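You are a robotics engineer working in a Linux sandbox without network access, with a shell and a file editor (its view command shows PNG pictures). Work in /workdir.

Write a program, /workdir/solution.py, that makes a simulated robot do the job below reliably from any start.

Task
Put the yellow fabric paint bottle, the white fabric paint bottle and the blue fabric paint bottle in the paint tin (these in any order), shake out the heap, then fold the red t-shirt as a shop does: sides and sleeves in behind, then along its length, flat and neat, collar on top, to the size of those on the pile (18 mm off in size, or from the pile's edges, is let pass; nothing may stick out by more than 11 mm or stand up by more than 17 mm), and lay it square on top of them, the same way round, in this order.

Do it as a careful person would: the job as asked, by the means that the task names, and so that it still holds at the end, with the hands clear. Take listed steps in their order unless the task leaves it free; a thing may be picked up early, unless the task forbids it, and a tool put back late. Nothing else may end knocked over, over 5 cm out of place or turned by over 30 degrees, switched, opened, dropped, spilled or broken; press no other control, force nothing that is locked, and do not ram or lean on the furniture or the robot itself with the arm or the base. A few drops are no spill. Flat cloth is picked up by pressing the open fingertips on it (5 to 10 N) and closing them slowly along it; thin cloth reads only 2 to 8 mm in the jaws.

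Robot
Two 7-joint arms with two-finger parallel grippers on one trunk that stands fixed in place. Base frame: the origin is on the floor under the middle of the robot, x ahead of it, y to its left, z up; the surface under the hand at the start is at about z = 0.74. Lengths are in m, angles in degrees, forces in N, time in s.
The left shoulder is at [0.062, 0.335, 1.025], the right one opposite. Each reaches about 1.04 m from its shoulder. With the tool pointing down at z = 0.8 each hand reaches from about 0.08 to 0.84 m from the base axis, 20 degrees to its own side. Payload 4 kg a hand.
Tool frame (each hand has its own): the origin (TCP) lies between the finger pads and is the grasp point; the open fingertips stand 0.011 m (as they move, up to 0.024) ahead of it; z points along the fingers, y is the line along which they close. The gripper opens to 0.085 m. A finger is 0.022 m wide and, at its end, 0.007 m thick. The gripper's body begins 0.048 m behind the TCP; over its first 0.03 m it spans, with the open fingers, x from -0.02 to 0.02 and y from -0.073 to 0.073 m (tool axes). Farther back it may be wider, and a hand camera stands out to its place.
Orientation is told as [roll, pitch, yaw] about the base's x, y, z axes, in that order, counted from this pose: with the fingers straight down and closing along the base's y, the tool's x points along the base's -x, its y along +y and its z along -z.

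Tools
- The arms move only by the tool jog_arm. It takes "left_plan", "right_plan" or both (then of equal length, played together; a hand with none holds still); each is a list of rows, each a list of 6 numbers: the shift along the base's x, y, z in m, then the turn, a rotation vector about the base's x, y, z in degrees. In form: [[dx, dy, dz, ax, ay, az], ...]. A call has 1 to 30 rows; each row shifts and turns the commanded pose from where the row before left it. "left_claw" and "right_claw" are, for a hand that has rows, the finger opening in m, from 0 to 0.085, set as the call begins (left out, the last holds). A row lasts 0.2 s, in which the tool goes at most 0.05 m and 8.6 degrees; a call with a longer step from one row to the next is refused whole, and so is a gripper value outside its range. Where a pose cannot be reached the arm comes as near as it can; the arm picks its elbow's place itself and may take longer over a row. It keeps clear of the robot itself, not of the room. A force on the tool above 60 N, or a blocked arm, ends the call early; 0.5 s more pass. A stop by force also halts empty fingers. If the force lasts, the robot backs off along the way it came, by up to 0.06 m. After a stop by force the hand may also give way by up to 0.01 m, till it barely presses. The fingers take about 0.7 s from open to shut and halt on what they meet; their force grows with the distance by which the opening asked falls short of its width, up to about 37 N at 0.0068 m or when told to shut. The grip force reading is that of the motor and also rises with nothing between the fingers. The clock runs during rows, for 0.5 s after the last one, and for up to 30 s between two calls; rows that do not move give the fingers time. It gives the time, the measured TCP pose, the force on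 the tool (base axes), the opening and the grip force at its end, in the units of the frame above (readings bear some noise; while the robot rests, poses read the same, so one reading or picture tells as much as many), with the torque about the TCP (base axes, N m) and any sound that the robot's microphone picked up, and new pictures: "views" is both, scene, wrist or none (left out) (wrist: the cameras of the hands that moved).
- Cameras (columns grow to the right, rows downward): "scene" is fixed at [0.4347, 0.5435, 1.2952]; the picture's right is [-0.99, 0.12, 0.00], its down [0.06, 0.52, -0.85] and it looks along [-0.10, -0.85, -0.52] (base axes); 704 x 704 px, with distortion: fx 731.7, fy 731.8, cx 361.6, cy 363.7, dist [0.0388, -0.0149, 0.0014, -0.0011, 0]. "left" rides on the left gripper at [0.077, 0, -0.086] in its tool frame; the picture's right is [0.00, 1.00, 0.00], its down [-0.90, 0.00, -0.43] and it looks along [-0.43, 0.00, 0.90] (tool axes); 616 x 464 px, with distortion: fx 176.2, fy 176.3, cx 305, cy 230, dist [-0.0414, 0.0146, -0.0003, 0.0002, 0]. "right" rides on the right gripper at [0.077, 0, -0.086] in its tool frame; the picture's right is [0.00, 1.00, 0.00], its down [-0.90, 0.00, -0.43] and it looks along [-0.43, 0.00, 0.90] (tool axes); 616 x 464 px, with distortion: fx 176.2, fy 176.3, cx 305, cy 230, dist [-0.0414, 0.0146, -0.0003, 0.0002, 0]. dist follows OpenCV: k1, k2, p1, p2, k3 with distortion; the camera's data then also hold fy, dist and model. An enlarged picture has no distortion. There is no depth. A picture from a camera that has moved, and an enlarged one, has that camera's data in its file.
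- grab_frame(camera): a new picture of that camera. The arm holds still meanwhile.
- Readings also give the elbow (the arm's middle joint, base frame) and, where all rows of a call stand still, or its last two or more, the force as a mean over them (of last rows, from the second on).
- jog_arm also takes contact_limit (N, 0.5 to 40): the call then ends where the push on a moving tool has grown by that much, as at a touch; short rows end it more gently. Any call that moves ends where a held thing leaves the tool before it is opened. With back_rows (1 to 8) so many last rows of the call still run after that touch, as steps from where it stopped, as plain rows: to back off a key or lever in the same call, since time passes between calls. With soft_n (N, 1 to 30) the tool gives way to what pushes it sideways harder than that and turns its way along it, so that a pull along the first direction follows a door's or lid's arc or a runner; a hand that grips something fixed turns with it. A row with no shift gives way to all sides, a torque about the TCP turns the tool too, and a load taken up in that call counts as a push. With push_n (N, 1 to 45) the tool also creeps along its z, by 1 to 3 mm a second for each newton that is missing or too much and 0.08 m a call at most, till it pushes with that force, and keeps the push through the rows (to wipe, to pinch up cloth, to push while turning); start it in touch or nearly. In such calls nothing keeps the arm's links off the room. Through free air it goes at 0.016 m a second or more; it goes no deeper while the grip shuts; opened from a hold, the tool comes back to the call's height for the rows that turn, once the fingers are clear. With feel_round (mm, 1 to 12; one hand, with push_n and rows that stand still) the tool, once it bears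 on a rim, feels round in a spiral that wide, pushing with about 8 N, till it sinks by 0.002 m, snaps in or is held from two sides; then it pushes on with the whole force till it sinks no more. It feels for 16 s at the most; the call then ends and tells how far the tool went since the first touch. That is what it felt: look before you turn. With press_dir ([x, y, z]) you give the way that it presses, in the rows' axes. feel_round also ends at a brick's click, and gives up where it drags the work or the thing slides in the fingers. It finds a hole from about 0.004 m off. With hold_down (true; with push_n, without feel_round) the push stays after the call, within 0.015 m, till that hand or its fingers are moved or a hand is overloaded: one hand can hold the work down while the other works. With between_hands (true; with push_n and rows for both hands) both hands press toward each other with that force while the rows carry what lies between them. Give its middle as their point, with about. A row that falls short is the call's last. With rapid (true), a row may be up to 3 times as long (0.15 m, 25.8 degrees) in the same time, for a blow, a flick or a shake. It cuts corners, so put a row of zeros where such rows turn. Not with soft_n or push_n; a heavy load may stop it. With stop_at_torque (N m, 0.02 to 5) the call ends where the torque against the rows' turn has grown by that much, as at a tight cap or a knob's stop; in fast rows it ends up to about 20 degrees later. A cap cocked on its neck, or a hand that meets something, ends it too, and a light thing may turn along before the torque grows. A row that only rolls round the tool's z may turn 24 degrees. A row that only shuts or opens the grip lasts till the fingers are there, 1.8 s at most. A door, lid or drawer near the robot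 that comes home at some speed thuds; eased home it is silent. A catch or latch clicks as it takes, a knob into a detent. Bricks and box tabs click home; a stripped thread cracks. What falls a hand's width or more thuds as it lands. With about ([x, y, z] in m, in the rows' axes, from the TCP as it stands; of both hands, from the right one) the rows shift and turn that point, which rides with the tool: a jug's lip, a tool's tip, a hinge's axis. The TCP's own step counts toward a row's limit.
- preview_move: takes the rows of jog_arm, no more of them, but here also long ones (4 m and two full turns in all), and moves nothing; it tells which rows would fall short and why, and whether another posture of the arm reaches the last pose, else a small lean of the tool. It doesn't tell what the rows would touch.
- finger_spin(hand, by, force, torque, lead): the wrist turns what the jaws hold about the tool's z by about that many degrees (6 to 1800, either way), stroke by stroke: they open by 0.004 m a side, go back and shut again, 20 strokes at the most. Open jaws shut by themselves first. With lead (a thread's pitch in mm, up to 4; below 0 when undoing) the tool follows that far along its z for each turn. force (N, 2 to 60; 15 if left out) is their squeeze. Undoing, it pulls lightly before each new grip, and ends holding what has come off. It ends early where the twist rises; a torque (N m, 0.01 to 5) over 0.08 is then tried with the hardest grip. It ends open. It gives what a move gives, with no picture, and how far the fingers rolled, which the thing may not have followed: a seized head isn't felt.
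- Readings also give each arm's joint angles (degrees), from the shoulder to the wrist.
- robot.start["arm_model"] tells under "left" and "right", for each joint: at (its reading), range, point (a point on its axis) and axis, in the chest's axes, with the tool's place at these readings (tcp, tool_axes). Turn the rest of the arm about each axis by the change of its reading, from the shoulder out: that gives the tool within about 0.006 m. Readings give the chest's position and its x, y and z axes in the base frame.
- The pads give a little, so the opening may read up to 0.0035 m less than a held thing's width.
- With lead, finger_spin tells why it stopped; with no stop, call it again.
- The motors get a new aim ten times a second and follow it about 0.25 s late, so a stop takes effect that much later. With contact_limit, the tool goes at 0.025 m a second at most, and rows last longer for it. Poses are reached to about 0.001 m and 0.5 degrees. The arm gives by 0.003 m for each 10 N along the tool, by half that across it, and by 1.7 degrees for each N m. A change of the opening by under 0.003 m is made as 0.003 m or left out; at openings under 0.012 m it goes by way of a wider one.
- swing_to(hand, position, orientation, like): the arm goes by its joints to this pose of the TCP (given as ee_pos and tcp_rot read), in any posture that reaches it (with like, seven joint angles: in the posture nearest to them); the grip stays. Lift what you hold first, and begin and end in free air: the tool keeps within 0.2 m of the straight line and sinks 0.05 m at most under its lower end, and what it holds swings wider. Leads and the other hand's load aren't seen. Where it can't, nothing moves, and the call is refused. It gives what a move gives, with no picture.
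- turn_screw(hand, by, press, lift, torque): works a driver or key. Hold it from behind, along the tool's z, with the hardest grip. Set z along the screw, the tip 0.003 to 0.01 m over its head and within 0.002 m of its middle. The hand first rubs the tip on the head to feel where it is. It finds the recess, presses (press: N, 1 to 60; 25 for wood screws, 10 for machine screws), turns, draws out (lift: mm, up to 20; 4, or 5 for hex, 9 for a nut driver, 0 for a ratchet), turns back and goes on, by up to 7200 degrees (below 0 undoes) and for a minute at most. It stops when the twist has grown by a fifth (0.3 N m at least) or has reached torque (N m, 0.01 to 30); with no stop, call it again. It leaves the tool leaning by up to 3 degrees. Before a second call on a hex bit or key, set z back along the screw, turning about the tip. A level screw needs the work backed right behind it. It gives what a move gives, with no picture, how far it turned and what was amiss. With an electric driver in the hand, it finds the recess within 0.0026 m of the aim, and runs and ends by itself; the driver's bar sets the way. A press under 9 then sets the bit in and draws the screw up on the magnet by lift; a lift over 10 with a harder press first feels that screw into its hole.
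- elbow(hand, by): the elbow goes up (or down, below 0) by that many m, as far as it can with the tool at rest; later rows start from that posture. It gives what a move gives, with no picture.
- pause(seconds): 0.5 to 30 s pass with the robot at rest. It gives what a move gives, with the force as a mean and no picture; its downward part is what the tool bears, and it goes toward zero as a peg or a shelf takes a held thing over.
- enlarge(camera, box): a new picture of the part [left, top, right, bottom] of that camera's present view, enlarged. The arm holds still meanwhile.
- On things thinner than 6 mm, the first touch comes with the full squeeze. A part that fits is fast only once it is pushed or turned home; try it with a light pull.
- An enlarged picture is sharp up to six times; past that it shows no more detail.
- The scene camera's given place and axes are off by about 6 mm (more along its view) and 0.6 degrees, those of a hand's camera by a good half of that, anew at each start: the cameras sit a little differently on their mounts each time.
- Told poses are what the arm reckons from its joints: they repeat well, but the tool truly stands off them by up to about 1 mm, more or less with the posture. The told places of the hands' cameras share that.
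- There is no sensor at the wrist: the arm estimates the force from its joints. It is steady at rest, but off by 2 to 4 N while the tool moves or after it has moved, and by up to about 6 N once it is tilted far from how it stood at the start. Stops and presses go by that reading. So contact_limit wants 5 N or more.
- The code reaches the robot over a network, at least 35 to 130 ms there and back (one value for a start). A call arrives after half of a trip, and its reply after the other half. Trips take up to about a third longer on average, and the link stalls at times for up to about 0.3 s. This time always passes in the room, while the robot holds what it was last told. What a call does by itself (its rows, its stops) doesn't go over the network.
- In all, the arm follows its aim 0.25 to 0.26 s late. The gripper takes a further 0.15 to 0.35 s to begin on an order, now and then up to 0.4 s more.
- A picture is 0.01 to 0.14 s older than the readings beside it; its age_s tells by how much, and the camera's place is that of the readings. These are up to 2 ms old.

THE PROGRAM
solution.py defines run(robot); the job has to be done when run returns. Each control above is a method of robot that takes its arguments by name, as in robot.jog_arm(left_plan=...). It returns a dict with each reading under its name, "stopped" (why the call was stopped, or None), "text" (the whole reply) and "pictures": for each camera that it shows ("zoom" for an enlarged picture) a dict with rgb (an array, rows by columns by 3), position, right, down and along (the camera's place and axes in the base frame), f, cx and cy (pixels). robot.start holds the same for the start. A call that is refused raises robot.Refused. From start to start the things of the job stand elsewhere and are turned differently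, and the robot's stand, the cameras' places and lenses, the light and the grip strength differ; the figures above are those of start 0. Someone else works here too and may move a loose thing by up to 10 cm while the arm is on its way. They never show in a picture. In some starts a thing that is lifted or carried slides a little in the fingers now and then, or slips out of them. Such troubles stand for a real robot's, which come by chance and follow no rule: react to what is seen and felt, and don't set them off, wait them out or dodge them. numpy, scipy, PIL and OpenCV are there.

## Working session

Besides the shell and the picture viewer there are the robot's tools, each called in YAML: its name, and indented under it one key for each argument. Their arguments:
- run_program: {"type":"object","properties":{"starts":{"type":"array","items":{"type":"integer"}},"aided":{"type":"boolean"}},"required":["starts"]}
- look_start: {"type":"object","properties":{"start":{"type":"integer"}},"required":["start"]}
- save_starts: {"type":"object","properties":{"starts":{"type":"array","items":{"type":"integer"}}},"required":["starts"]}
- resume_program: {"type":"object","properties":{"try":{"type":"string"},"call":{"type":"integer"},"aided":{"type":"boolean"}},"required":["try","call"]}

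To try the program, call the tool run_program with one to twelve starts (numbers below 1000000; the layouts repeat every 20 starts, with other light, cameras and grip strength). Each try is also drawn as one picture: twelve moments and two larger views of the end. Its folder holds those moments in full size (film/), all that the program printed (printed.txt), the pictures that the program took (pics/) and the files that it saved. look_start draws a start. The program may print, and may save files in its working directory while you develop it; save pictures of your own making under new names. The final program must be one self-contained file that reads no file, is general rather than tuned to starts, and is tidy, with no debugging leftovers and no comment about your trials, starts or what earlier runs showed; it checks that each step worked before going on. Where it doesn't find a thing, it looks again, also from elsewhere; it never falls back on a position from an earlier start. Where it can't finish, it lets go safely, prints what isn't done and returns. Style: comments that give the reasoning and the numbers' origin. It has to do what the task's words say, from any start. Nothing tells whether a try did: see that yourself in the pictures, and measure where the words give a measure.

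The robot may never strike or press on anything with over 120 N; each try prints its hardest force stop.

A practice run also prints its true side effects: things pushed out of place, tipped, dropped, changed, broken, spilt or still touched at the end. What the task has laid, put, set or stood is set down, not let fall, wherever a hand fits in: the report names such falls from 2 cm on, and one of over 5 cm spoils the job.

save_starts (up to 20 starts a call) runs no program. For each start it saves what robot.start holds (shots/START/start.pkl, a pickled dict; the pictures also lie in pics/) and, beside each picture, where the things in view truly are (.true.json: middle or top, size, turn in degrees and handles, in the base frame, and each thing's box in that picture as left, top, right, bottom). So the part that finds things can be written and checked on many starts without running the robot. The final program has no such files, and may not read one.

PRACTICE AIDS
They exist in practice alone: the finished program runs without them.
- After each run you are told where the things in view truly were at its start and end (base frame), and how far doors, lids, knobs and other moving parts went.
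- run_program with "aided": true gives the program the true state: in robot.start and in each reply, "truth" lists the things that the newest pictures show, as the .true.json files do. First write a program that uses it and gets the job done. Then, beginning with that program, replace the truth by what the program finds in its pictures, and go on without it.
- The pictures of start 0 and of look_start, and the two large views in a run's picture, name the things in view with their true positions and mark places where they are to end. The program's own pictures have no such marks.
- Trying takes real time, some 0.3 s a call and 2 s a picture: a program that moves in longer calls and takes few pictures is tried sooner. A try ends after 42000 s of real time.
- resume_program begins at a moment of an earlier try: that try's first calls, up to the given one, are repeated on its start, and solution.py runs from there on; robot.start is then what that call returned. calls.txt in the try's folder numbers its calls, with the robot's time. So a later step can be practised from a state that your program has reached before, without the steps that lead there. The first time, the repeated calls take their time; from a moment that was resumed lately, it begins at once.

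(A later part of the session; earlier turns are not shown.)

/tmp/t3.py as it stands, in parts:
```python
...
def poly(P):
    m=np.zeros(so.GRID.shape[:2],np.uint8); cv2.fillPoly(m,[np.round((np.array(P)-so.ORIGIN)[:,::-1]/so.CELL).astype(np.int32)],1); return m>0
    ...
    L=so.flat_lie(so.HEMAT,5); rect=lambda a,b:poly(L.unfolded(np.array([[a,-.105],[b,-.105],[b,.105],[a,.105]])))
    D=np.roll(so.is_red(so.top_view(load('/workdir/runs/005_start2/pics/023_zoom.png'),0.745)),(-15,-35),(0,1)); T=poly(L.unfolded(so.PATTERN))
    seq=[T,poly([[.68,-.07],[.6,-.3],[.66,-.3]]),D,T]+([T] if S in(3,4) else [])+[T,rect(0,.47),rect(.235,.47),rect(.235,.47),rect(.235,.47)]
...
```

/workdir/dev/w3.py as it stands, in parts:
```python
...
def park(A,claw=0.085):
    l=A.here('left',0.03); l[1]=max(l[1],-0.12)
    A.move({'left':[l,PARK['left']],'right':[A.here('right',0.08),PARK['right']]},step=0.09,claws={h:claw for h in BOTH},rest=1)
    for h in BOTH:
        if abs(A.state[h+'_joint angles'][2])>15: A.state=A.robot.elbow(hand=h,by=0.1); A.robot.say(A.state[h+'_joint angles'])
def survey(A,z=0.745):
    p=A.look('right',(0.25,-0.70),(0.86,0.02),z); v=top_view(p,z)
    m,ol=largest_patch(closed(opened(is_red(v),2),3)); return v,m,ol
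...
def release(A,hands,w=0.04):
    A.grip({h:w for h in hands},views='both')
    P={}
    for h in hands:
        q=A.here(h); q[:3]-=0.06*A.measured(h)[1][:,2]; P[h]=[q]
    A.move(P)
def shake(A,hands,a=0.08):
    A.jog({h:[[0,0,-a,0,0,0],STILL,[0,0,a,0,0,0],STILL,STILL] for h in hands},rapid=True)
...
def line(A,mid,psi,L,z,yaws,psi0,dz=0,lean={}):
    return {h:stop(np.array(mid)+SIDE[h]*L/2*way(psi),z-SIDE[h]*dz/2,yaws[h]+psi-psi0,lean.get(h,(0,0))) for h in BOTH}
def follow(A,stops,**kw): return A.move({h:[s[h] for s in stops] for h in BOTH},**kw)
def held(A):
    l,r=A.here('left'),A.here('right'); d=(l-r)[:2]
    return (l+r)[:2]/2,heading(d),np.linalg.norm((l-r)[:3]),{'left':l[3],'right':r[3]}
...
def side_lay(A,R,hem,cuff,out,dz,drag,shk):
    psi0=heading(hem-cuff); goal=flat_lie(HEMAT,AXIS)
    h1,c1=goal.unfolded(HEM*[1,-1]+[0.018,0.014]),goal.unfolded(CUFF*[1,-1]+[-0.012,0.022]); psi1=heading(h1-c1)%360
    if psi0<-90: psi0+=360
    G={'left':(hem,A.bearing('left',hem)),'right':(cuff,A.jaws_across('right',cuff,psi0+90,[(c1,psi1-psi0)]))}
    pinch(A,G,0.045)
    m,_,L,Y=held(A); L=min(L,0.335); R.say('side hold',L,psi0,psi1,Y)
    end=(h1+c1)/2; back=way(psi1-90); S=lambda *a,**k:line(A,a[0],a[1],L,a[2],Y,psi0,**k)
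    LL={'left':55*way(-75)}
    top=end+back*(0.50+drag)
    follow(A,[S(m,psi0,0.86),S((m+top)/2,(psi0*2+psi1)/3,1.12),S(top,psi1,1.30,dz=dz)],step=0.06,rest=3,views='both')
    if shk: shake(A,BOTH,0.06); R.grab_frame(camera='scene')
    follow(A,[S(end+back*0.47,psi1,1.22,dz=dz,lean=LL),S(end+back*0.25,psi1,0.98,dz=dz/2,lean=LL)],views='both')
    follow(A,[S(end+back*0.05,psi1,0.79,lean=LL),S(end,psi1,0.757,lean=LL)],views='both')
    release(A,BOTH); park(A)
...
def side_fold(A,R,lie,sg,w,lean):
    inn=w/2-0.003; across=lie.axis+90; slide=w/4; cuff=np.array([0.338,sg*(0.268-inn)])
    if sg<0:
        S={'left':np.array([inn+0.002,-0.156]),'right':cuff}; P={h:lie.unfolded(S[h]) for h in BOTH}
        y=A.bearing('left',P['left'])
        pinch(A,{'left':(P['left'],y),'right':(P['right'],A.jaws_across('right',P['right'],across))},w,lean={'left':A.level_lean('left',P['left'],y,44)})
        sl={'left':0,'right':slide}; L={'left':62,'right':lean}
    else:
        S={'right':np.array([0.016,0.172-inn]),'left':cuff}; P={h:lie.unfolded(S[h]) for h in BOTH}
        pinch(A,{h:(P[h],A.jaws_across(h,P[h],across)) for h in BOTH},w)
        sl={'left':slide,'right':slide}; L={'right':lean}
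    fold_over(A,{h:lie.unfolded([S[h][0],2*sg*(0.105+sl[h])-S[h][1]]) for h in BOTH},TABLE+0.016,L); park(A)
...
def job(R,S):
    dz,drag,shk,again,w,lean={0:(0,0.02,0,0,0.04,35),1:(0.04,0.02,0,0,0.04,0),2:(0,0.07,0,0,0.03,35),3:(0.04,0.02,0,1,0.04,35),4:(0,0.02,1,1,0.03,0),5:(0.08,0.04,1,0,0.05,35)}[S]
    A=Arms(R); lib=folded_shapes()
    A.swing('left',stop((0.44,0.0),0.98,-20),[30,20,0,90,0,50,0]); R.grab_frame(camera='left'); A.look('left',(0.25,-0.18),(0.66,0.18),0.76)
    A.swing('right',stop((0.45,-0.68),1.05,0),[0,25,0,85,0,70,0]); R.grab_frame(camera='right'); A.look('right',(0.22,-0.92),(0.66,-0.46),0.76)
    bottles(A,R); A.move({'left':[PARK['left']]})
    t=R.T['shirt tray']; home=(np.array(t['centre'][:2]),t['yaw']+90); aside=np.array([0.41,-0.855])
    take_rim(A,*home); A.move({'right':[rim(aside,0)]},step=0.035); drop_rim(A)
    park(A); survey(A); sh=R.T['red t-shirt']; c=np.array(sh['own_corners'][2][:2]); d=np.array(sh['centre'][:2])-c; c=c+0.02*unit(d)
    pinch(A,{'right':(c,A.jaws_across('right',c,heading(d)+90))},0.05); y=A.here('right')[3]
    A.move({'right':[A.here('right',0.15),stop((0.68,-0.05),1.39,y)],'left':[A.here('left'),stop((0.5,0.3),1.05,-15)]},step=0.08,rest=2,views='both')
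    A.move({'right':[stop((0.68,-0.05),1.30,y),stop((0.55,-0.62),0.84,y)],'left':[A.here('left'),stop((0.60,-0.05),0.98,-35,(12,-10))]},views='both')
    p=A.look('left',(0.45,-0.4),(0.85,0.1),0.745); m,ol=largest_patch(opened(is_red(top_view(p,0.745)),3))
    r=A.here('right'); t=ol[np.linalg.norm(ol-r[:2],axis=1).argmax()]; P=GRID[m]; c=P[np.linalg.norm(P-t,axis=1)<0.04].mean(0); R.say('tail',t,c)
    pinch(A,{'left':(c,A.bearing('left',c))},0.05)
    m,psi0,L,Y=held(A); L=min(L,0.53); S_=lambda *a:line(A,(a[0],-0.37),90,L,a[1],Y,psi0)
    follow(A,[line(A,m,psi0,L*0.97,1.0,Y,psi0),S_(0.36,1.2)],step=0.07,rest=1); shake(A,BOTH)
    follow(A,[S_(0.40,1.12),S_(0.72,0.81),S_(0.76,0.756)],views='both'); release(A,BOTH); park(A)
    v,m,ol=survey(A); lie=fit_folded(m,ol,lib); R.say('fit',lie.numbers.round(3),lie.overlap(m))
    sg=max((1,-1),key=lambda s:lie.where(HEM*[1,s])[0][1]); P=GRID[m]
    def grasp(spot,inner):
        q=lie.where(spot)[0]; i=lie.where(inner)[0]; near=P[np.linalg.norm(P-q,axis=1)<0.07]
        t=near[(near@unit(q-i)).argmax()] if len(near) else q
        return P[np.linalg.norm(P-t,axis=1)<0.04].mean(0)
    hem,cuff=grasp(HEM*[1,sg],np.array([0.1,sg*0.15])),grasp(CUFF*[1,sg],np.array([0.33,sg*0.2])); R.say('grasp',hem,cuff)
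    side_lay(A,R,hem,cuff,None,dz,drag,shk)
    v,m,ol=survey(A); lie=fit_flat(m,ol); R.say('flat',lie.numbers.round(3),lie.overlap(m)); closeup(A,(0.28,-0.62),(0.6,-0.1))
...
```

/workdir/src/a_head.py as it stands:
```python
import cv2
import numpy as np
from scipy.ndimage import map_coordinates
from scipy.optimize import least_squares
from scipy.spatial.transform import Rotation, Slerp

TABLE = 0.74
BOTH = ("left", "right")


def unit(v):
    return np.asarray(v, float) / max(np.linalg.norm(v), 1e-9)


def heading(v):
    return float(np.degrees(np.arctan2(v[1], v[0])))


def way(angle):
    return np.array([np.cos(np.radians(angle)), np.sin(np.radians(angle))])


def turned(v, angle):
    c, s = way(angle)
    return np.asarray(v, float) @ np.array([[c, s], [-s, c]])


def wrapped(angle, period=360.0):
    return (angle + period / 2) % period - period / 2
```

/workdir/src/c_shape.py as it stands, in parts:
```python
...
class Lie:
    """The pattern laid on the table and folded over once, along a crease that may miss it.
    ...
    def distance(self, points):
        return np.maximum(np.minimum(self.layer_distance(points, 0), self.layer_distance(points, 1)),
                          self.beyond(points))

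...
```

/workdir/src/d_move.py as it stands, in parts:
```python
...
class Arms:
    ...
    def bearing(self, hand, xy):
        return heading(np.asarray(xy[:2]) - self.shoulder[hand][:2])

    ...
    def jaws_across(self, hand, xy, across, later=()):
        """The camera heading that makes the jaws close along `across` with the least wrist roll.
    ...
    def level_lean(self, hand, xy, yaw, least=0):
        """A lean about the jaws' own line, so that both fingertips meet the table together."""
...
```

```bash
cd /workdir; python3 - <<'EOF'
p='dev/w3.py'; s=open(p).read()
a=s.index("    m,psi0,L,Y=held(A); L=min(L,0.53)"); b=s.index("    v,m,ol=survey(A); lie=fit_folded")
s=s[:a]+'''    m,psi0,L,Y=held(A); L=min(L,0.53); end=np.array([0.40,-0.20])-L/2*way(104); S_=lambda a,z:line(A,end+a*way(14),104,L,z,Y,psi0)
    follow(A,[line(A,m,psi0,L*0.97,1.0,Y,psi0),S_(0.37,1.17)],step=0.07,rest=1); shake(A,BOTH,0.06)
    follow(A,[S_(0.35,1.08),S_(0.04,0.79),S_(0,0.756)],views='both'); release(A,BOTH); park(A)
'''+s[b:]
s=s.replace("aside=np.array([0.41,-0.855])","aside=np.array([0.39,-0.87])")
s=s.replace("G={'left':(hem,A.bearing('left',hem)),","G={'left':(hem,A.jaws_across('left',hem,psi0+90,[(h1,psi1-psi0)])),")
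s=s.replace("LL={'left':55*way(-75)}","LL={'left':44*way(-68)}")
s=s.replace("L={'left':62,'right':lean}","L={'right':lean}").replace("A.level_lean('left',P['left'],y,44)","A.level_lean('left',P['left'],y,42)")
open(p,'w').write(s)
p='/tmp/t3.py'; s=open(p).read()
s=s.replace("; T=poly(","; dl=so.Lie([0,0,0,0,0]); a=so.heading(so.CUFF-so.HEM*[1,-1]); ax=-76-a; hm=np.array([0.395,-0.18])-so.turned(so.HEM*[1,-1],ax); D=so.Lie([*hm,ax,194,np.array([0.395,-0.18])@so.way(194)]).distance(so.GRID)<0; T=poly(")
open(p,'w').write(s)
EOF
cat src/a_head.py src/b_view.py src/c_shape.py src/d_move.py dev/dbg.py dev/w3.py > solution.py; rm /tmp/log.txt; python3 /tmp/t3.py 0 | cut -c1-170 | grep -v 'rows=[13] ' | sed -n 11,31p; grep -E '^(fit|grasp|side|flat|strip|packet)' /tmp/log.txt; python3 /tmp/t3.py 1 2 3 4 5 | grep -E '!!|start|Error' | cut -c1-170
```

```text
  #16 t=35.0 rows=6 err=0.000 v=61 clr=0.086 leftgrip-table l[36, 69, 1, 39, -2, 61, 1]
  #19 t=40.8 rows=11 err=0.000 v=94 clr=0.151 leftgrip-table l[34, 41, 6, 38, -6, 55, -21] r[-26, 48, -24, 34, 24, 48, 134]
  #20 t=42.4 rows=5 err=0.000 v=65 clr=0.164 rightgrip-wall l[34, 41, 6, 38, -6, 55, -21] r[-26, 48, -24, 34, 24, 48, 134]
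  #21 t=45.6 rows=13 err=0.000 v=57 clr=0.095 leftgrip-table l[60, 58, 6, 62, -6, 60, -45] r[-50, 58, -23, 68, 23, 58, 148]
  #23 t=48.4 rows=2 err=0.000 v=18 clr=0.121 leftupper-post l[60, 54, 6, 59, -5, 67, -46] r[-51, 53, -24, 66, 21, 65, 149]
  #24 t=51.2 rows=11 err=0.000 v=95 clr=0.138 leftupper-post l[22, 22, 9, 84, -3, 75, 2] r[-6, 17, -9, 63, 3, 95, -2]
!!#25 t=54.1 rows=11 err=0.000 v=41 clr=0.011 Lfore-Rupper l[58, 60, 6, 60, -6, 61, -45] r[5, 69, -5, 40, 5, 72, -17]
!!#28 t=60.5 rows=14 err=0.000 v=39 clr=0.003 Lfore-Rupper l[42, 17, 7, 38, -4, 102, -25] r[18, 32, -7, 37, 5, 59, -34]
  #29 t=63.1 rows=10 err=0.000 v=86 clr=0.115 Lgrip-Rupper l[52, 28, -3, 97, -32, 14, -15] r[-1, 51, -5, 36, 4, 88, -14]
  #30 t=65.1 rows=7 err=0.000 v=54 clr=0.032 leftupper-post l[77, 69, 16, 56, -38, 13, -33] r[-23, 64, -5, 49, 5, 67, 7]
  #32 t=67.9 rows=2 err=0.000 v=34 clr=0.033 leftupper-post l[77, 60, 12, 69, -37, 9, -29] r[-23, 60, -6, 46, 5, 74, 7]
  #33 t=70.5 rows=10 err=0.000 v=126 clr=0.090 leftupper-post l[-2, 24, -28, 83, 12, 76, -12] r[-8, 17, -13, 63, 4, 95, -3]
  elbow left [14. 22. -3. 84.  1. 75. -2.]
  #35 t=77.0 rows=18 err=0.000 v=66 clr=0.033 leftupper-post l[76, 69, 16, 55, -39, 18, 27] r[-23, 65, -8, 49, 8, 67, 22]
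  #38 t=82.8 rows=11 err=0.000 v=35 clr=0.021 Lfore-Rupper l[64, 59, -6, 82, -36, -3, 42] r[26, 63, 10, 64, 27, 66, -29]
  #40 t=85.6 rows=2 err=0.000 v=24 clr=0.022 Lfore-Rupper l[62, 51, -8, 91, -35, -4, 42] r[28, 60, 9, 60, 26, 74, -28]
  #41 t=88.0 rows=9 err=0.000 v=124 clr=0.089 Lfore-Rupper l[15, 22, -1, 83, 1, 75, -2] r[1, 17, 2, 63, -1, 95, 1]
  #42 t=90.7 rows=10 err=0.000 v=58 clr=0.086 leftgrip-table l[35, 69, 3, 38, -3, 71, -38] r[25, 32, -4, 133, 8, 16, -30]
  #45 t=96.5 rows=11 err=0.000 v=73 clr=0.054 rightgrip-table l[49, 74, 3, 39, -5, 29, -51] r[-54, 52, -43, 130, 2, 23, 22]
  #47 t=99.3 rows=2 err=0.000 v=40 clr=0.079 rightgrip-table l[49, 64, 3, 54, -4, 25, -50] r[-62, 45, -48, 126, 0, 37, 24]
  #48 t=101.5 rows=8 err=0.000 v=85 clr=0.115 leftgrip-table l[6, 23, -15, 83, 6, 75, -7] r[-29, 23, -50, 62, 19, 97, -15]
fit [   0.534   -0.283 -127.749 -165.964   -0.342] 0.9937553221686063
grasp [ 0.41448598 -0.19839252] [ 0.74437237 -0.24490691]
side hold 0.3331610121247683 171.974134440561 168.46516214265486 {'left': np.float64(-8.000000000000004), 'right': np.float64(-7.999999999999993)}
flat [ 0.327 -0.343  5.059  0.     5.   ] 0.9943031536113937
strip [ 0.561047   -0.32288169] 4.899090766906738 [0.47175591 0.21259191]
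packet [ 0.67804942 -0.31291003] 4.899103164672852 [0.23690278 0.21259191]
start 1
!!#25 t=54.1 rows=11 err=0.000 v=41 clr=0.011 Lfore-Rupper l[58, 60, 6, 60, -6, 61, -45] r[5, 69, -5, 40, 5, 72, -17]
!!#28 t=60.5 rows=14 err=0.000 v=41 clr=0.003 Lfore-Rupper l[42, 18, 7, 40, -4, 102, -25] r[18, 30, -7, 37, 5, 57, -34]
start 2
!!#25 t=54.1 rows=11 err=0.000 v=41 clr=0.011 Lfore-Rupper l[58, 60, 6, 60, -6, 61, -45] r[5, 69, -5, 40, 5, 72, -17]
!!#28 t=60.5 rows=14 err=0.000 v=38 clr=0.003 Lfore-Rupper l[38, 15, 8, 41, -4, 103, -20] r[21, 34, -7, 37, 5, 54, -37]
!!#38 t=83.2 rows=12 err=0.000 v=32 clr=0.019 Lfore-Rupper l[64, 59, -6, 82, -37, -3, 43] r[26, 63, 9, 63, 27, 67, -30]
!!#39 t=85.0 rows=1 err=0.000 v=0 clr=0.019 Lfore-Rupper l[64, 59, -6, 82, -37, -3, 43] r[26, 63, 9, 63, 27, 67, -30]
!!#40 t=86.0 rows=2 err=0.000 v=24 clr=0.020 Lfore-Rupper l[62, 50, -8, 92, -36, -5, 43] r[29, 61, 9, 59, 26, 75, -29]
start 3
!!#25 t=54.1 rows=11 err=0.000 v=41 clr=0.011 Lfore-Rupper l[58, 60, 6, 60, -6, 61, -45] r[5, 69, -5, 40, 5, 72, -17]
!!#28 t=60.5 rows=14 err=0.000 v=41 clr=0.003 Lfore-Rupper l[42, 18, 7, 40, -4, 102, -25] r[18, 30, -7, 37, 5, 57, -34]
start 4
!!#25 t=54.1 rows=11 err=0.000 v=41 clr=0.011 Lfore-Rupper l[58, 60, 6, 60, -6, 61, -45] r[5, 69, -5, 40, 5, 72, -17]
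!!#28 t=60.5 rows=14 err=0.000 v=39 clr=0.003 Lfore-Rupper l[42, 17, 7, 38, -4, 102, -25] r[18, 32, -7, 37, 5, 59, -34]
start 5
!!#25 t=54.1 rows=11 err=0.000 v=41 clr=0.011 Lfore-Rupper l[58, 60, 6, 60, -6, 61, -45] r[5, 69, -5, 40, 5, 72, -17]
!!#28 t=60.5 rows=14 err=0.000 v=42 clr=0.003 Lfore-Rupper l[40, 18, 8, 43, -3, 102, -23] r[19, 31, -7, 36, 5, 54, -35]
```

```bash
cd /workdir; ls -la . src dev runs; wc -l src/* dev/*
```

```text
.:
total 68
drwxr-xr-x  9 agent agent  4096 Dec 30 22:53 .
drwxr-xr-x 22 root  root   4096 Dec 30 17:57 ..
drwxr-xr-x  2 agent agent  4096 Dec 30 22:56 dev
drwxr-xr-x  2 agent agent  4096 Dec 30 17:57 pics
drwxr-xr-x 28 agent agent  4096 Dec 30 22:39 runs
drwxr-xr-x 22 agent agent  4096 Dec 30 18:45 shots
-rw-r--r--  1 agent agent 29005 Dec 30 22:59 solution.py
drwxr-xr-x  2 agent agent  4096 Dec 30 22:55 src
drwxr-xr-x  3 agent agent  4096 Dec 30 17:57 start0
drwxr-xr-x  2 agent agent  4096 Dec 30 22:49 v

dev:
total 80
drwxr-xr-x 2 agent agent  4096 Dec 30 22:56 .
drwxr-xr-x 9 agent agent  4096 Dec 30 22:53 ..
-rw-r--r-- 1 agent agent  2516 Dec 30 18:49 base0.py
-rw-r--r-- 1 agent agent  5358 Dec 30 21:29 base1.py
-rw-r--r-- 1 agent agent  1496 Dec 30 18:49 cam.py
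-rw-r--r-- 1 agent agent  1600 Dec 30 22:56 dbg.py
-rw-r--r-- 1 agent agent  1293 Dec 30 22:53 fit.py
-rw-r--r-- 1 agent agent  2627 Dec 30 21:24 kin.py
-rw-r--r-- 1 agent agent   373 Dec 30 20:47 m.py
-rw-r--r-- 1 agent agent  5261 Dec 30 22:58 mock.py
-rw-r--r-- 1 agent agent   773 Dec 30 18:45 mont.py
-rw-r--r-- 1 agent agent   940 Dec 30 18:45 tab.py
-rw-r--r-- 1 agent agent   432 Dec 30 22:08 tv.py
-rw-r--r-- 1 agent agent  3836 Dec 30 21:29 w1.py
-rw-r--r-- 1 agent agent  2766 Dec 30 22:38 w2.py
-rw-r--r-- 1 agent agent 10719 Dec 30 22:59 w3.py

runs:
total 112
drwxr-xr-x 28 agent agent 4096 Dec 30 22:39 .
drwxr-xr-x  9 agent agent 4096 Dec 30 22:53 ..
drwxr-xr-x  3 agent agent 4096 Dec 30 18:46 002_start1
drwxr-xr-x  4 agent agent 4096 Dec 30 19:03 003_start0
drwxr-xr-x  4 agent agent 4096 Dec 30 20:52 004_start0
drwxr-xr-x  4 agent agent 4096 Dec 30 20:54 004_start1
drwxr-xr-x  4 agent agent 4096 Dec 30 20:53 004_start11
drwxr-xr-x  4 agent agent 4096 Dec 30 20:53 004_start13
drwxr-xr-x  4 agent agent 4096 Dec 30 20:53 004_start14
drwxr-xr-x  4 agent agent 4096 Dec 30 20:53 004_start2
drwxr-xr-x  4 agent agent 4096 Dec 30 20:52 004_start3
drwxr-xr-x  4 agent agent 4096 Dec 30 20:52 004_start4
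drwxr-xr-x  4 agent agent 4096 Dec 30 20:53 004_start5
drwxr-xr-x  4 agent agent 4096 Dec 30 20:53 004_start6
drwxr-xr-x  4 agent agent 4096 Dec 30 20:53 004_start7
drwxr-xr-x  4 agent agent 4096 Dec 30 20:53 004_start9
drwxr-xr-x  4 agent agent 4096 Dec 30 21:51 005_start0
drwxr-xr-x  4 agent agent 4096 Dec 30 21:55 005_start11
drwxr-xr-x  4 agent agent 4096 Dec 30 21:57 005_start2
drwxr-xr-x  4 agent agent 4096 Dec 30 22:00 005_start5
drwxr-xr-x  4 agent agent 4096 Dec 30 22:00 005_start7
drwxr-xr-x  4 agent agent 4096 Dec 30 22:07 005_start9
drwxr-xr-x  4 agent agent 4096 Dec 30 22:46 006_start0
drwxr-xr-x  4 agent agent 4096 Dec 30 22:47 006_start1
drwxr-xr-x  4 agent agent 4096 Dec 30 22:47 006_start2
drwxr-xr-x  4 agent agent 4096 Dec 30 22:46 006_start3
drwxr-xr-x  4 agent agent 4096 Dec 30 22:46 006_start4
drwxr-xr-x  4 agent agent 4096 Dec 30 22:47 006_start5

src:
total 32
drwxr-xr-x 2 agent agent 4096 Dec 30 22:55 .
drwxr-xr-x 9 agent agent 4096 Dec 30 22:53 ..
-rw-r--r-- 1 agent agent  647 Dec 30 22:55 a_head.py
-rw-r--r-- 1 agent agent 2933 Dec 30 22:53 b_view.py
-rw-r--r-- 1 agent agent 5036 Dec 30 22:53 c_shape.py
-rw-r--r-- 1 agent agent 8070 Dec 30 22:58 d_move.py
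   31 src/a_head.py
   72 src/b_view.py
  114 src/c_shape.py
  153 src/d_move.py
   45 dev/base0.py
   99 dev/base1.py
   29 dev/cam.py
   25 dev/dbg.py
   17 dev/fit.py
   45 dev/kin.py
    8 dev/m.py
   76 dev/mock.py
   18 dev/mont.py
   15 dev/tab.py
    7 dev/tv.py
   58 dev/w1.py
   43 dev/w2.py
  149 dev/w3.py
 1004 total
```

```bash
cd /workdir; cat src/a_head.py src/b_view.py src/c_shape.py src/d_move.py
```

```text
import cv2
import numpy as np
from scipy.ndimage import map_coordinates
from scipy.optimize import least_squares
from scipy.spatial.transform import Rotation, Slerp

TABLE = 0.74
BOTH = ("left", "right")


def unit(v):
    return np.asarray(v, float) / max(np.linalg.norm(v), 1e-9)


def heading(v):
    return float(np.degrees(np.arctan2(v[1], v[0])))


def way(angle):
    return np.array([np.cos(np.radians(angle)), np.sin(np.radians(angle))])


def turned(v, angle):
    c, s = way(angle)
    return np.asarray(v, float) @ np.array([[c, s], [-s, c]])


def wrapped(angle, period=360.0):
    return (angle + period / 2) % period - period / 2


# ---------------------------------------------------------------- pictures

CELL = 0.002
ORIGIN = np.array([0.16, -1.02])
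GRID = ORIGIN + CELL * np.stack(np.meshgrid(np.arange(440), np.arange(640), indexing="ij"), -1)


def project(picture, points):
    """Pixels of base-frame points; far outside the picture for points behind the lens."""
    rel = np.asarray(points, float) - picture["position"]
    depth = rel @ picture["along"]
    x, y = (rel @ picture[k] / np.maximum(depth, 1e-3) for k in ("right", "down"))
    r2 = x * x + y * y
    if picture.get("dist") is not None and len(picture["dist"]):
        k1, k2, p1, p2, k3 = picture["dist"]
        gain = 1 + k1 * r2 + k2 * r2 ** 2 + k3 * r2 ** 3
        x, y = (x * gain + 2 * p1 * x * y + p2 * (r2 + 2 * x * x),
                y * gain + p1 * (r2 + 2 * y * y) + 2 * p2 * x * y)
    pixels = np.stack([picture["cx"] + picture["f"] * x,
                       picture["cy"] + (picture.get("fy") or picture["f"]) * y], -1)
    pixels[(depth < 1e-3) | (r2 > 6)] = -1e4
    return pixels


def top_view(picture, height):
    """The picture redrawn on GRID as if all in it lay at that height; black where unseen."""
    pixels = project(picture, np.dstack([GRID, np.full(GRID.shape[:2], height)]))
    return cv2.remap(np.ascontiguousarray(picture["rgb"]), pixels.astype(np.float32), None,
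                     cv2.INTER_LINEAR)


def channels(rgb):
    return np.moveaxis(cv2.GaussianBlur(rgb.astype(np.float32), (3, 3), 0), -1, 0)


def is_red(rgb):
    """Red cloth has green about as low as blue; in wood, green lies midway to red."""
    r, g, b = channels(rgb)
    return (r > 1.45 * g + 4) & (g - b < 0.22 * (r - b)) & (r > 1.3 * b)


def opened(mask, cells):
    return cv2.morphologyEx(mask.astype(np.uint8), cv2.MORPH_OPEN, np.ones((cells, cells))) > 0


def closed(mask, cells):
    return cv2.morphologyEx(mask.astype(np.uint8), cv2.MORPH_CLOSE, np.ones((cells, cells))) > 0


def largest_patch(mask):
    """The largest connected patch of a mask with its holes filled, and its outline in metres."""
    outlines = cv2.findContours(mask.astype(np.uint8), cv2.RETR_EXTERNAL, cv2.CHAIN_APPROX_NONE)[0]
    patch = np.zeros(mask.shape, np.uint8)
    if not outlines:
        return patch > 0, np.zeros((0, 2))
    outline = max(outlines, key=cv2.contourArea)
    cv2.drawContours(patch, [outline], -1, 1, -1)
    return patch > 0, ORIGIN + CELL * outline[:, 0, ::-1]


def sample(field, points, origin=ORIGIN):
    cells = (np.asarray(points) - origin) / CELL
    return map_coordinates(field, np.moveaxis(cells, -1, 0).reshape(2, -1), order=1,
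                           mode="nearest").reshape(cells.shape[:-1])


def signed_distance(mask):
    """Metres to the mask's edge, negative inside."""
    inside, outside = (cv2.distanceTransform(m.astype(np.uint8), cv2.DIST_L2, 5) for m in (mask, ~mask))
    return CELL * np.where(mask, 0.5 - inside, outside - 0.5)


# ---------------------------------------------------------------- the shirt's shape

# The shirt's pattern as measured lying flat: (up from the hem, sideways from the middle).
HALF_PATTERN = [(0, 0.172), (0.272, 0.175), (0.26, 0.215), (0.35, 0.275), (0.425, 0.155),
                (0.465, 0.066), (0.472, 0.056), (0.459, 0.03), (0.455, 0)]
PATTERN = np.array(HALF_PATTERN + [(v, -u) for v, u in HALF_PATTERN[-2::-1]])
HEM, CUFF = PATTERN[0], PATTERN[3]
PATTERN_ORIGIN = np.array([-0.5, -0.7])


def pattern_field():
    mask = np.zeros((730, 700), np.uint8)
    cv2.fillPoly(mask, [np.round((PATTERN - PATTERN_ORIGIN)[:, ::-1] / CELL).astype(np.int32)], 1)
    return signed_distance(mask > 0)


PATTERN_FIELD = pattern_field()


class Lie:
    """The pattern laid on the table and folded over once, along a crease that may miss it.

    The numbers are the hem's middle (x, y), the heading from there to the collar, and the
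    crease: the heading of its normal, which points away from the cloth, and its offset.
    """

    def __init__(self, numbers):
        self.numbers = np.array(numbers, float)
        self.hem, self.axis = self.numbers[:2], self.numbers[2]
        self.normal, self.offset = way(self.numbers[3]), self.numbers[4]

    def beyond(self, points):
        return points @ self.normal - self.offset

    def mirrored(self, points):
        return points - 2 * self.beyond(points)[..., None] * self.normal

    def unfolded(self, spot):
        return self.hem + turned(spot, self.axis)

    def where(self, spot):
        """Where a spot of the pattern lies, and in which of the two layers."""
        point = self.unfolded(spot)
        return (self.mirrored(point), 1) if self.beyond(point) > 0 else (point, 0)

    def layer_distance(self, points, layer):
        points = self.mirrored(points) if layer else points
        return sample(PATTERN_FIELD, turned(points - self.hem, -self.axis), PATTERN_ORIGIN)

    def distance(self, points):
        return np.maximum(np.minimum(self.layer_distance(points, 0), self.layer_distance(points, 1)),
                          self.beyond(points))

    def overlap(self, mask):
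        """Intersection over union of this outline and a mask on GRID."""
        mine, seen = self.distance(GRID[::3, ::3]) < 0, mask[::3, ::3]
        return (mine & seen).sum() / max((mine | seen).sum(), 1)


def flat_lie(hem, axis):
    return Lie([*hem, axis, 0.0, 5.0])


def fit_flat(mask, outline):
    """The unfolded pattern that fits the outline best."""
    middle, best = GRID[mask].mean(0), None
    for axis in range(0, 360, 45):
        found = least_squares(lambda x: flat_lie(x[:2], x[2]).distance(outline[::4]),
                              [*(middle - 0.24 * way(axis)), axis], x_scale=[0.01, 0.01, 2],
                              loss="cauchy", f_scale=0.008, max_nfev=25)
        if best is None or found.cost < best.cost:
            best = found
    return flat_lie(best.x[:2], wrapped(best.x[2]))


def folded_shapes():
    """Coarse outlines for all creases, in the crease's own axes and centred along it."""
    cells = np.stack(np.meshgrid(np.arange(-0.005, -0.5, -0.012), np.arange(-0.36, 0.36, 0.012),
                                 indexing="ij"), -1).reshape(-1, 2)
    shapes, poses = [], []
    for axis in range(-90, 90, 5):
        for shift in np.arange(-0.24, 0.241, 0.015):
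            hem = np.array([shift, 0]) - 0.24 * way(axis)
            inside = Lie([*hem, axis, 0, 0]).distance(cells) < 0
            hem[1] -= cells[inside, 1].mean()
            shapes.append(Lie([*hem, axis, 0, 0]).distance(cells) < 0)
            poses.append((hem, axis))
    return cells, np.array(shapes, np.float32), poses


def fit_folded(mask, outline, library):
    """The once-folded pattern that fits best. A crease is a long side of the convex hull."""
    cells, shapes, poses = library
    hull = cv2.approxPolyDP(cv2.convexHull(outline.astype(np.float32)), 0.012, True)[:, 0].astype(float)
    middle, guesses = GRID[mask].mean(0), []
    for a, b in zip(hull, np.roll(hull, -1, 0)):
        if np.linalg.norm(b - a) < 0.12:
            continue
        normal = turned(unit(b - a), 90)
        normal *= np.sign(normal @ (a - middle))
        angle, foot = heading(normal), middle + normal * (normal @ (a - middle) - 0.006)
        seen = sample(mask.astype(np.float32), foot + turned(cells, angle))
        shared = shapes @ seen
        scores = shared / (shapes.sum(1) + seen.sum() - shared)
        for k in np.argsort(-scores)[:40:4]:
            hem, axis = poses[k]
            guesses.append((scores[k], [*(foot + turned(hem, angle)), axis + angle, angle, foot @ normal]))
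    guesses.sort(key=lambda guess: -guess[0])
    lies = [Lie(least_squares(lambda x: Lie(x).distance(outline[::4]), numbers,
                              x_scale=[0.01, 0.01, 2, 2, 0.01], loss="cauchy", f_scale=0.008,
                              max_nfev=25).x) for _, numbers in guesses[:10]]
    return max(lies, key=lambda lie: lie.overlap(mask), default=None)


# ---------------------------------------------------------------- moving the arms

FINGERTIP = 0.024                  # the shut fingertips stand this far ahead of the TCP
UPPER_ARM, FOREARM, HAND = 0.42, 0.314, 0.309 + FINGERTIP      # lengths from the arm model
READING_ZERO = np.diag([-1.0, 1.0, -1.0])     # the tool's axes at a reading of [0, 0, 0]
DOWN = np.diag([1.0, -1.0, -1.0])             # fingers down, camera towards +x
STILL = [0.0] * 6


def stop(xy, z, yaw, lean=(0.0, 0.0)):
    """A waypoint: the fingertips' place, the camera's heading, and the fingers' lean in degrees."""
    return np.array([xy[0], xy[1], z, yaw, lean[0], lean[1]], float)


def leaned(lean):
    return Rotation.from_rotvec([lean[1], -lean[0], 0], degrees=True).as_matrix()


def spun(yaw):
    return Rotation.from_euler("z", yaw, degrees=True).as_matrix() @ DOWN


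class Arms:
    """Both arms, moved along waypoints."""

    def __init__(self, robot):
        self.robot, self.state = robot, robot.start
        chest = np.array(robot.start["chest position"])
        self.shoulder = {hand: chest + robot.start["arm_model"][hand]["point"][1] for hand in BOTH}
        self.yaw = {hand: 0.0 for hand in BOTH}

    def bearing(self, hand, xy):
        return heading(np.asarray(xy[:2]) - self.shoulder[hand][:2])

    def reach(self, hand, xy):
        return np.linalg.norm(np.asarray(xy[:2]) - self.shoulder[hand][:2])

    def width(self, hand):
        return self.state[hand + "_width"]

    def measured(self, hand):
        axes = Rotation.from_euler("xyz", self.state[hand + "_tcp_rot"], degrees=True).as_matrix()
        return np.array(self.state[hand + "_ee_pos"]), axes @ READING_ZERO

    def here(self, hand, up=0.0):
        """The waypoint at which the hand stands, or one straight above it."""
        tcp, axes = self.measured(hand)
        fingers = axes[:, 2]
        lean = unit(fingers[:2]) * np.degrees(np.arccos(np.clip(-fingers[2], -1, 1)))
        yaw = heading((leaned(lean).T @ axes)[:, 0])
        tip = tcp + FINGERTIP * fingers
        return stop(tip, tip[2] + up, self.yaw[hand] + wrapped(yaw - self.yaw[hand]), lean)

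    def pose(self, hand, point):
        """TCP and axes for a waypoint, the fingers leaning outwards only as far as reach demands.

        That keeps the elbow bent by 35 degrees (wrist within 0.70 m) and the wrist 17 degrees
        short of its limit.
        """
        leans = point[4:] + np.arange(0, 90, 0.5)[:, None] * way(self.bearing(hand, point))
        size = np.maximum(np.linalg.norm(leans, axis=1), 1e-6)
        fingers = np.c_[leans * (np.sin(np.radians(size)) / size)[:, None], -np.cos(np.radians(size))]
        wrist = point[:3] - HAND * fingers - self.shoulder[hand]
        span, flat = np.linalg.norm(wrist, axis=1), np.linalg.norm(wrist[:, :2], axis=1)
        slope = np.arctan2(wrist[:, 2], flat) - np.arccos(
            np.clip((span ** 2 + FOREARM ** 2 - UPPER_ARM ** 2) / (2 * span * FOREARM), -1, 1))
        forearm = np.c_[wrist[:, :2] * (np.cos(slope) / flat)[:, None], np.sin(slope)]
        fits = (span < 0.70) & ((forearm * fingers).sum(1) > np.cos(np.radians(103)))
        k = fits.argmax() if fits.any() else span.argmin()
        return point[:3] - FINGERTIP * fingers[k], leaned(leans[k]) @ spun(point[3])

    def jaws_across(self, hand, xy, across, later=()):
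        """The camera heading that makes the jaws close along `across` with the least wrist roll.

        `later` lists (place, further turn) that the hand is to reach with the same grip.
        """
        def roll(yaw):
            return max(abs(yaw + turn - self.bearing(hand, place)) for place, turn in ((xy, 0), *later))
        return min((wrapped(across + 90, 180) + k for k in (-180, 0, 180)), key=roll)

    def level_lean(self, hand, xy, yaw, least=0):
        """A lean about the jaws' own line, so that both fingertips meet the table together."""
        outwards = way(yaw) * np.sign(way(yaw) @ way(self.bearing(hand, xy)))
        for size in range(least, 56, 2):
            point = stop(xy, TABLE + 0.01, yaw, size * outwards)
            if abs(self.pose(hand, point)[1][2, 1]) < 0.02:
                break
        return point[4:]

    def rows(self, paths, step):
        """Rows for the hands, in step with each other, each within a row's limits."""
        tracks = {}
        for hand, path in paths.items():
            tracks[hand] = [self.here(hand)] + list(path)
        poses = {hand: [self.measured(hand)] for hand in paths}
        for leg in range(len(next(iter(paths.values())))):
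            change = [track[leg + 1] - track[leg] for track in tracks.values()]
            count = max(int(max(np.linalg.norm(c[:3]) / 0.006, np.linalg.norm(c[3:]))) for c in change) + 1
            for (hand, track), c in zip(tracks.items(), change):
                poses[hand] += [self.pose(hand, track[leg] + c * (k + 1) / count) for k in range(count)]
        turn = 8.4 * max(1, step / 0.05)
        pace = 1e-6
        for track in poses.values():
            places, axes = np.array([p for p, _ in track]), Rotation.from_matrix([r for _, r in track])
            pace = np.maximum(pace, np.maximum(np.linalg.norm(np.diff(places, axis=0), axis=1) / step,
                                               np.degrees((axes[1:] * axes[:-1].inv()).magnitude()) / turn))
        clock = np.r_[0, np.cumsum(pace)]
        ticks = np.linspace(0, clock[-1], int(clock[-1]) + 2)
        plans = {}
        for hand, track in poses.items():
            places = np.array([np.interp(ticks, clock, c) for c in np.array([p for p, _ in track]).T]).T
            axes = Slerp(clock, Rotation.from_matrix([r for _, r in track]))(ticks)
            plans[hand] = np.c_[np.diff(places, axis=0),
                                (axes[1:] * axes[:-1].inv()).as_rotvec(degrees=True)].tolist()
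        return plans

    def jog(self, plans, claws=None, **options):
        options.update({hand + "_plan": plan for hand, plan in plans.items()})
        options.update({hand + "_claw": width for hand, width in (claws or {}).items()})
        self.state = self.robot.jog_arm(**options)
        return not self.state["stopped"]

    def move(self, paths, step=0.049, claws=None, rest=0, **options):
        """Follow a list of waypoints with each hand, `step` metres a row. False if stopped."""
        plans = {hand: plan + [STILL] * rest for hand, plan in self.rows(paths, step).items()}
        if step > 0.05:
            options["rapid"] = True
        for hand, path in paths.items():
            self.yaw[hand] = (self.here(hand)[3] + path[-1][3]) / 2     # within half a turn of any stop
        return all(self.jog({hand: plan[first:first + 30] for hand, plan in plans.items()}, claws, **options)
                   for first in range(0, len(next(iter(plans.values()))), 30))

    def grip(self, claws, **options):
        return self.jog({hand: [STILL] for hand in claws}, claws, **options)

    def swing(self, hand, point, like):
        tcp, axes = self.pose(hand, point)
        reading = Rotation.from_matrix(axes @ READING_ZERO).as_euler("xyz", degrees=True)
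        self.state = self.robot.swing_to(hand=hand, position=tcp.tolist(), orientation=reading.tolist(), like=like)
        self.yaw[hand] = point[3]

    def look(self, hand, low, high, height):
        """An enlarged picture of a rectangle of the table from where that hand's camera is now."""
        tcp, axes = self.measured(hand)
        camera = dict(self.robot.start["pictures"][hand], position=tcp + axes @ [0.077, 0, -0.086],
                      right=axes[:, 1], down=axes @ [-0.903, 0, -0.43], along=axes @ [-0.43, 0, 0.903])
        rows, columns = camera["rgb"].shape[:2]
        pixels = project(camera, [[x, y, height] for x in (low[0], high[0]) for y in (low[1], high[1])])
        first = np.clip(pixels.min(0), 0, [columns - 40, rows - 40])
        last = np.clip(pixels.max(0), first + 39, [columns - 1, rows - 1])
        return self.robot.enlarge(camera=hand, box=[int(n) for n in (*first, *last)])["pictures"]["zoom"]
```

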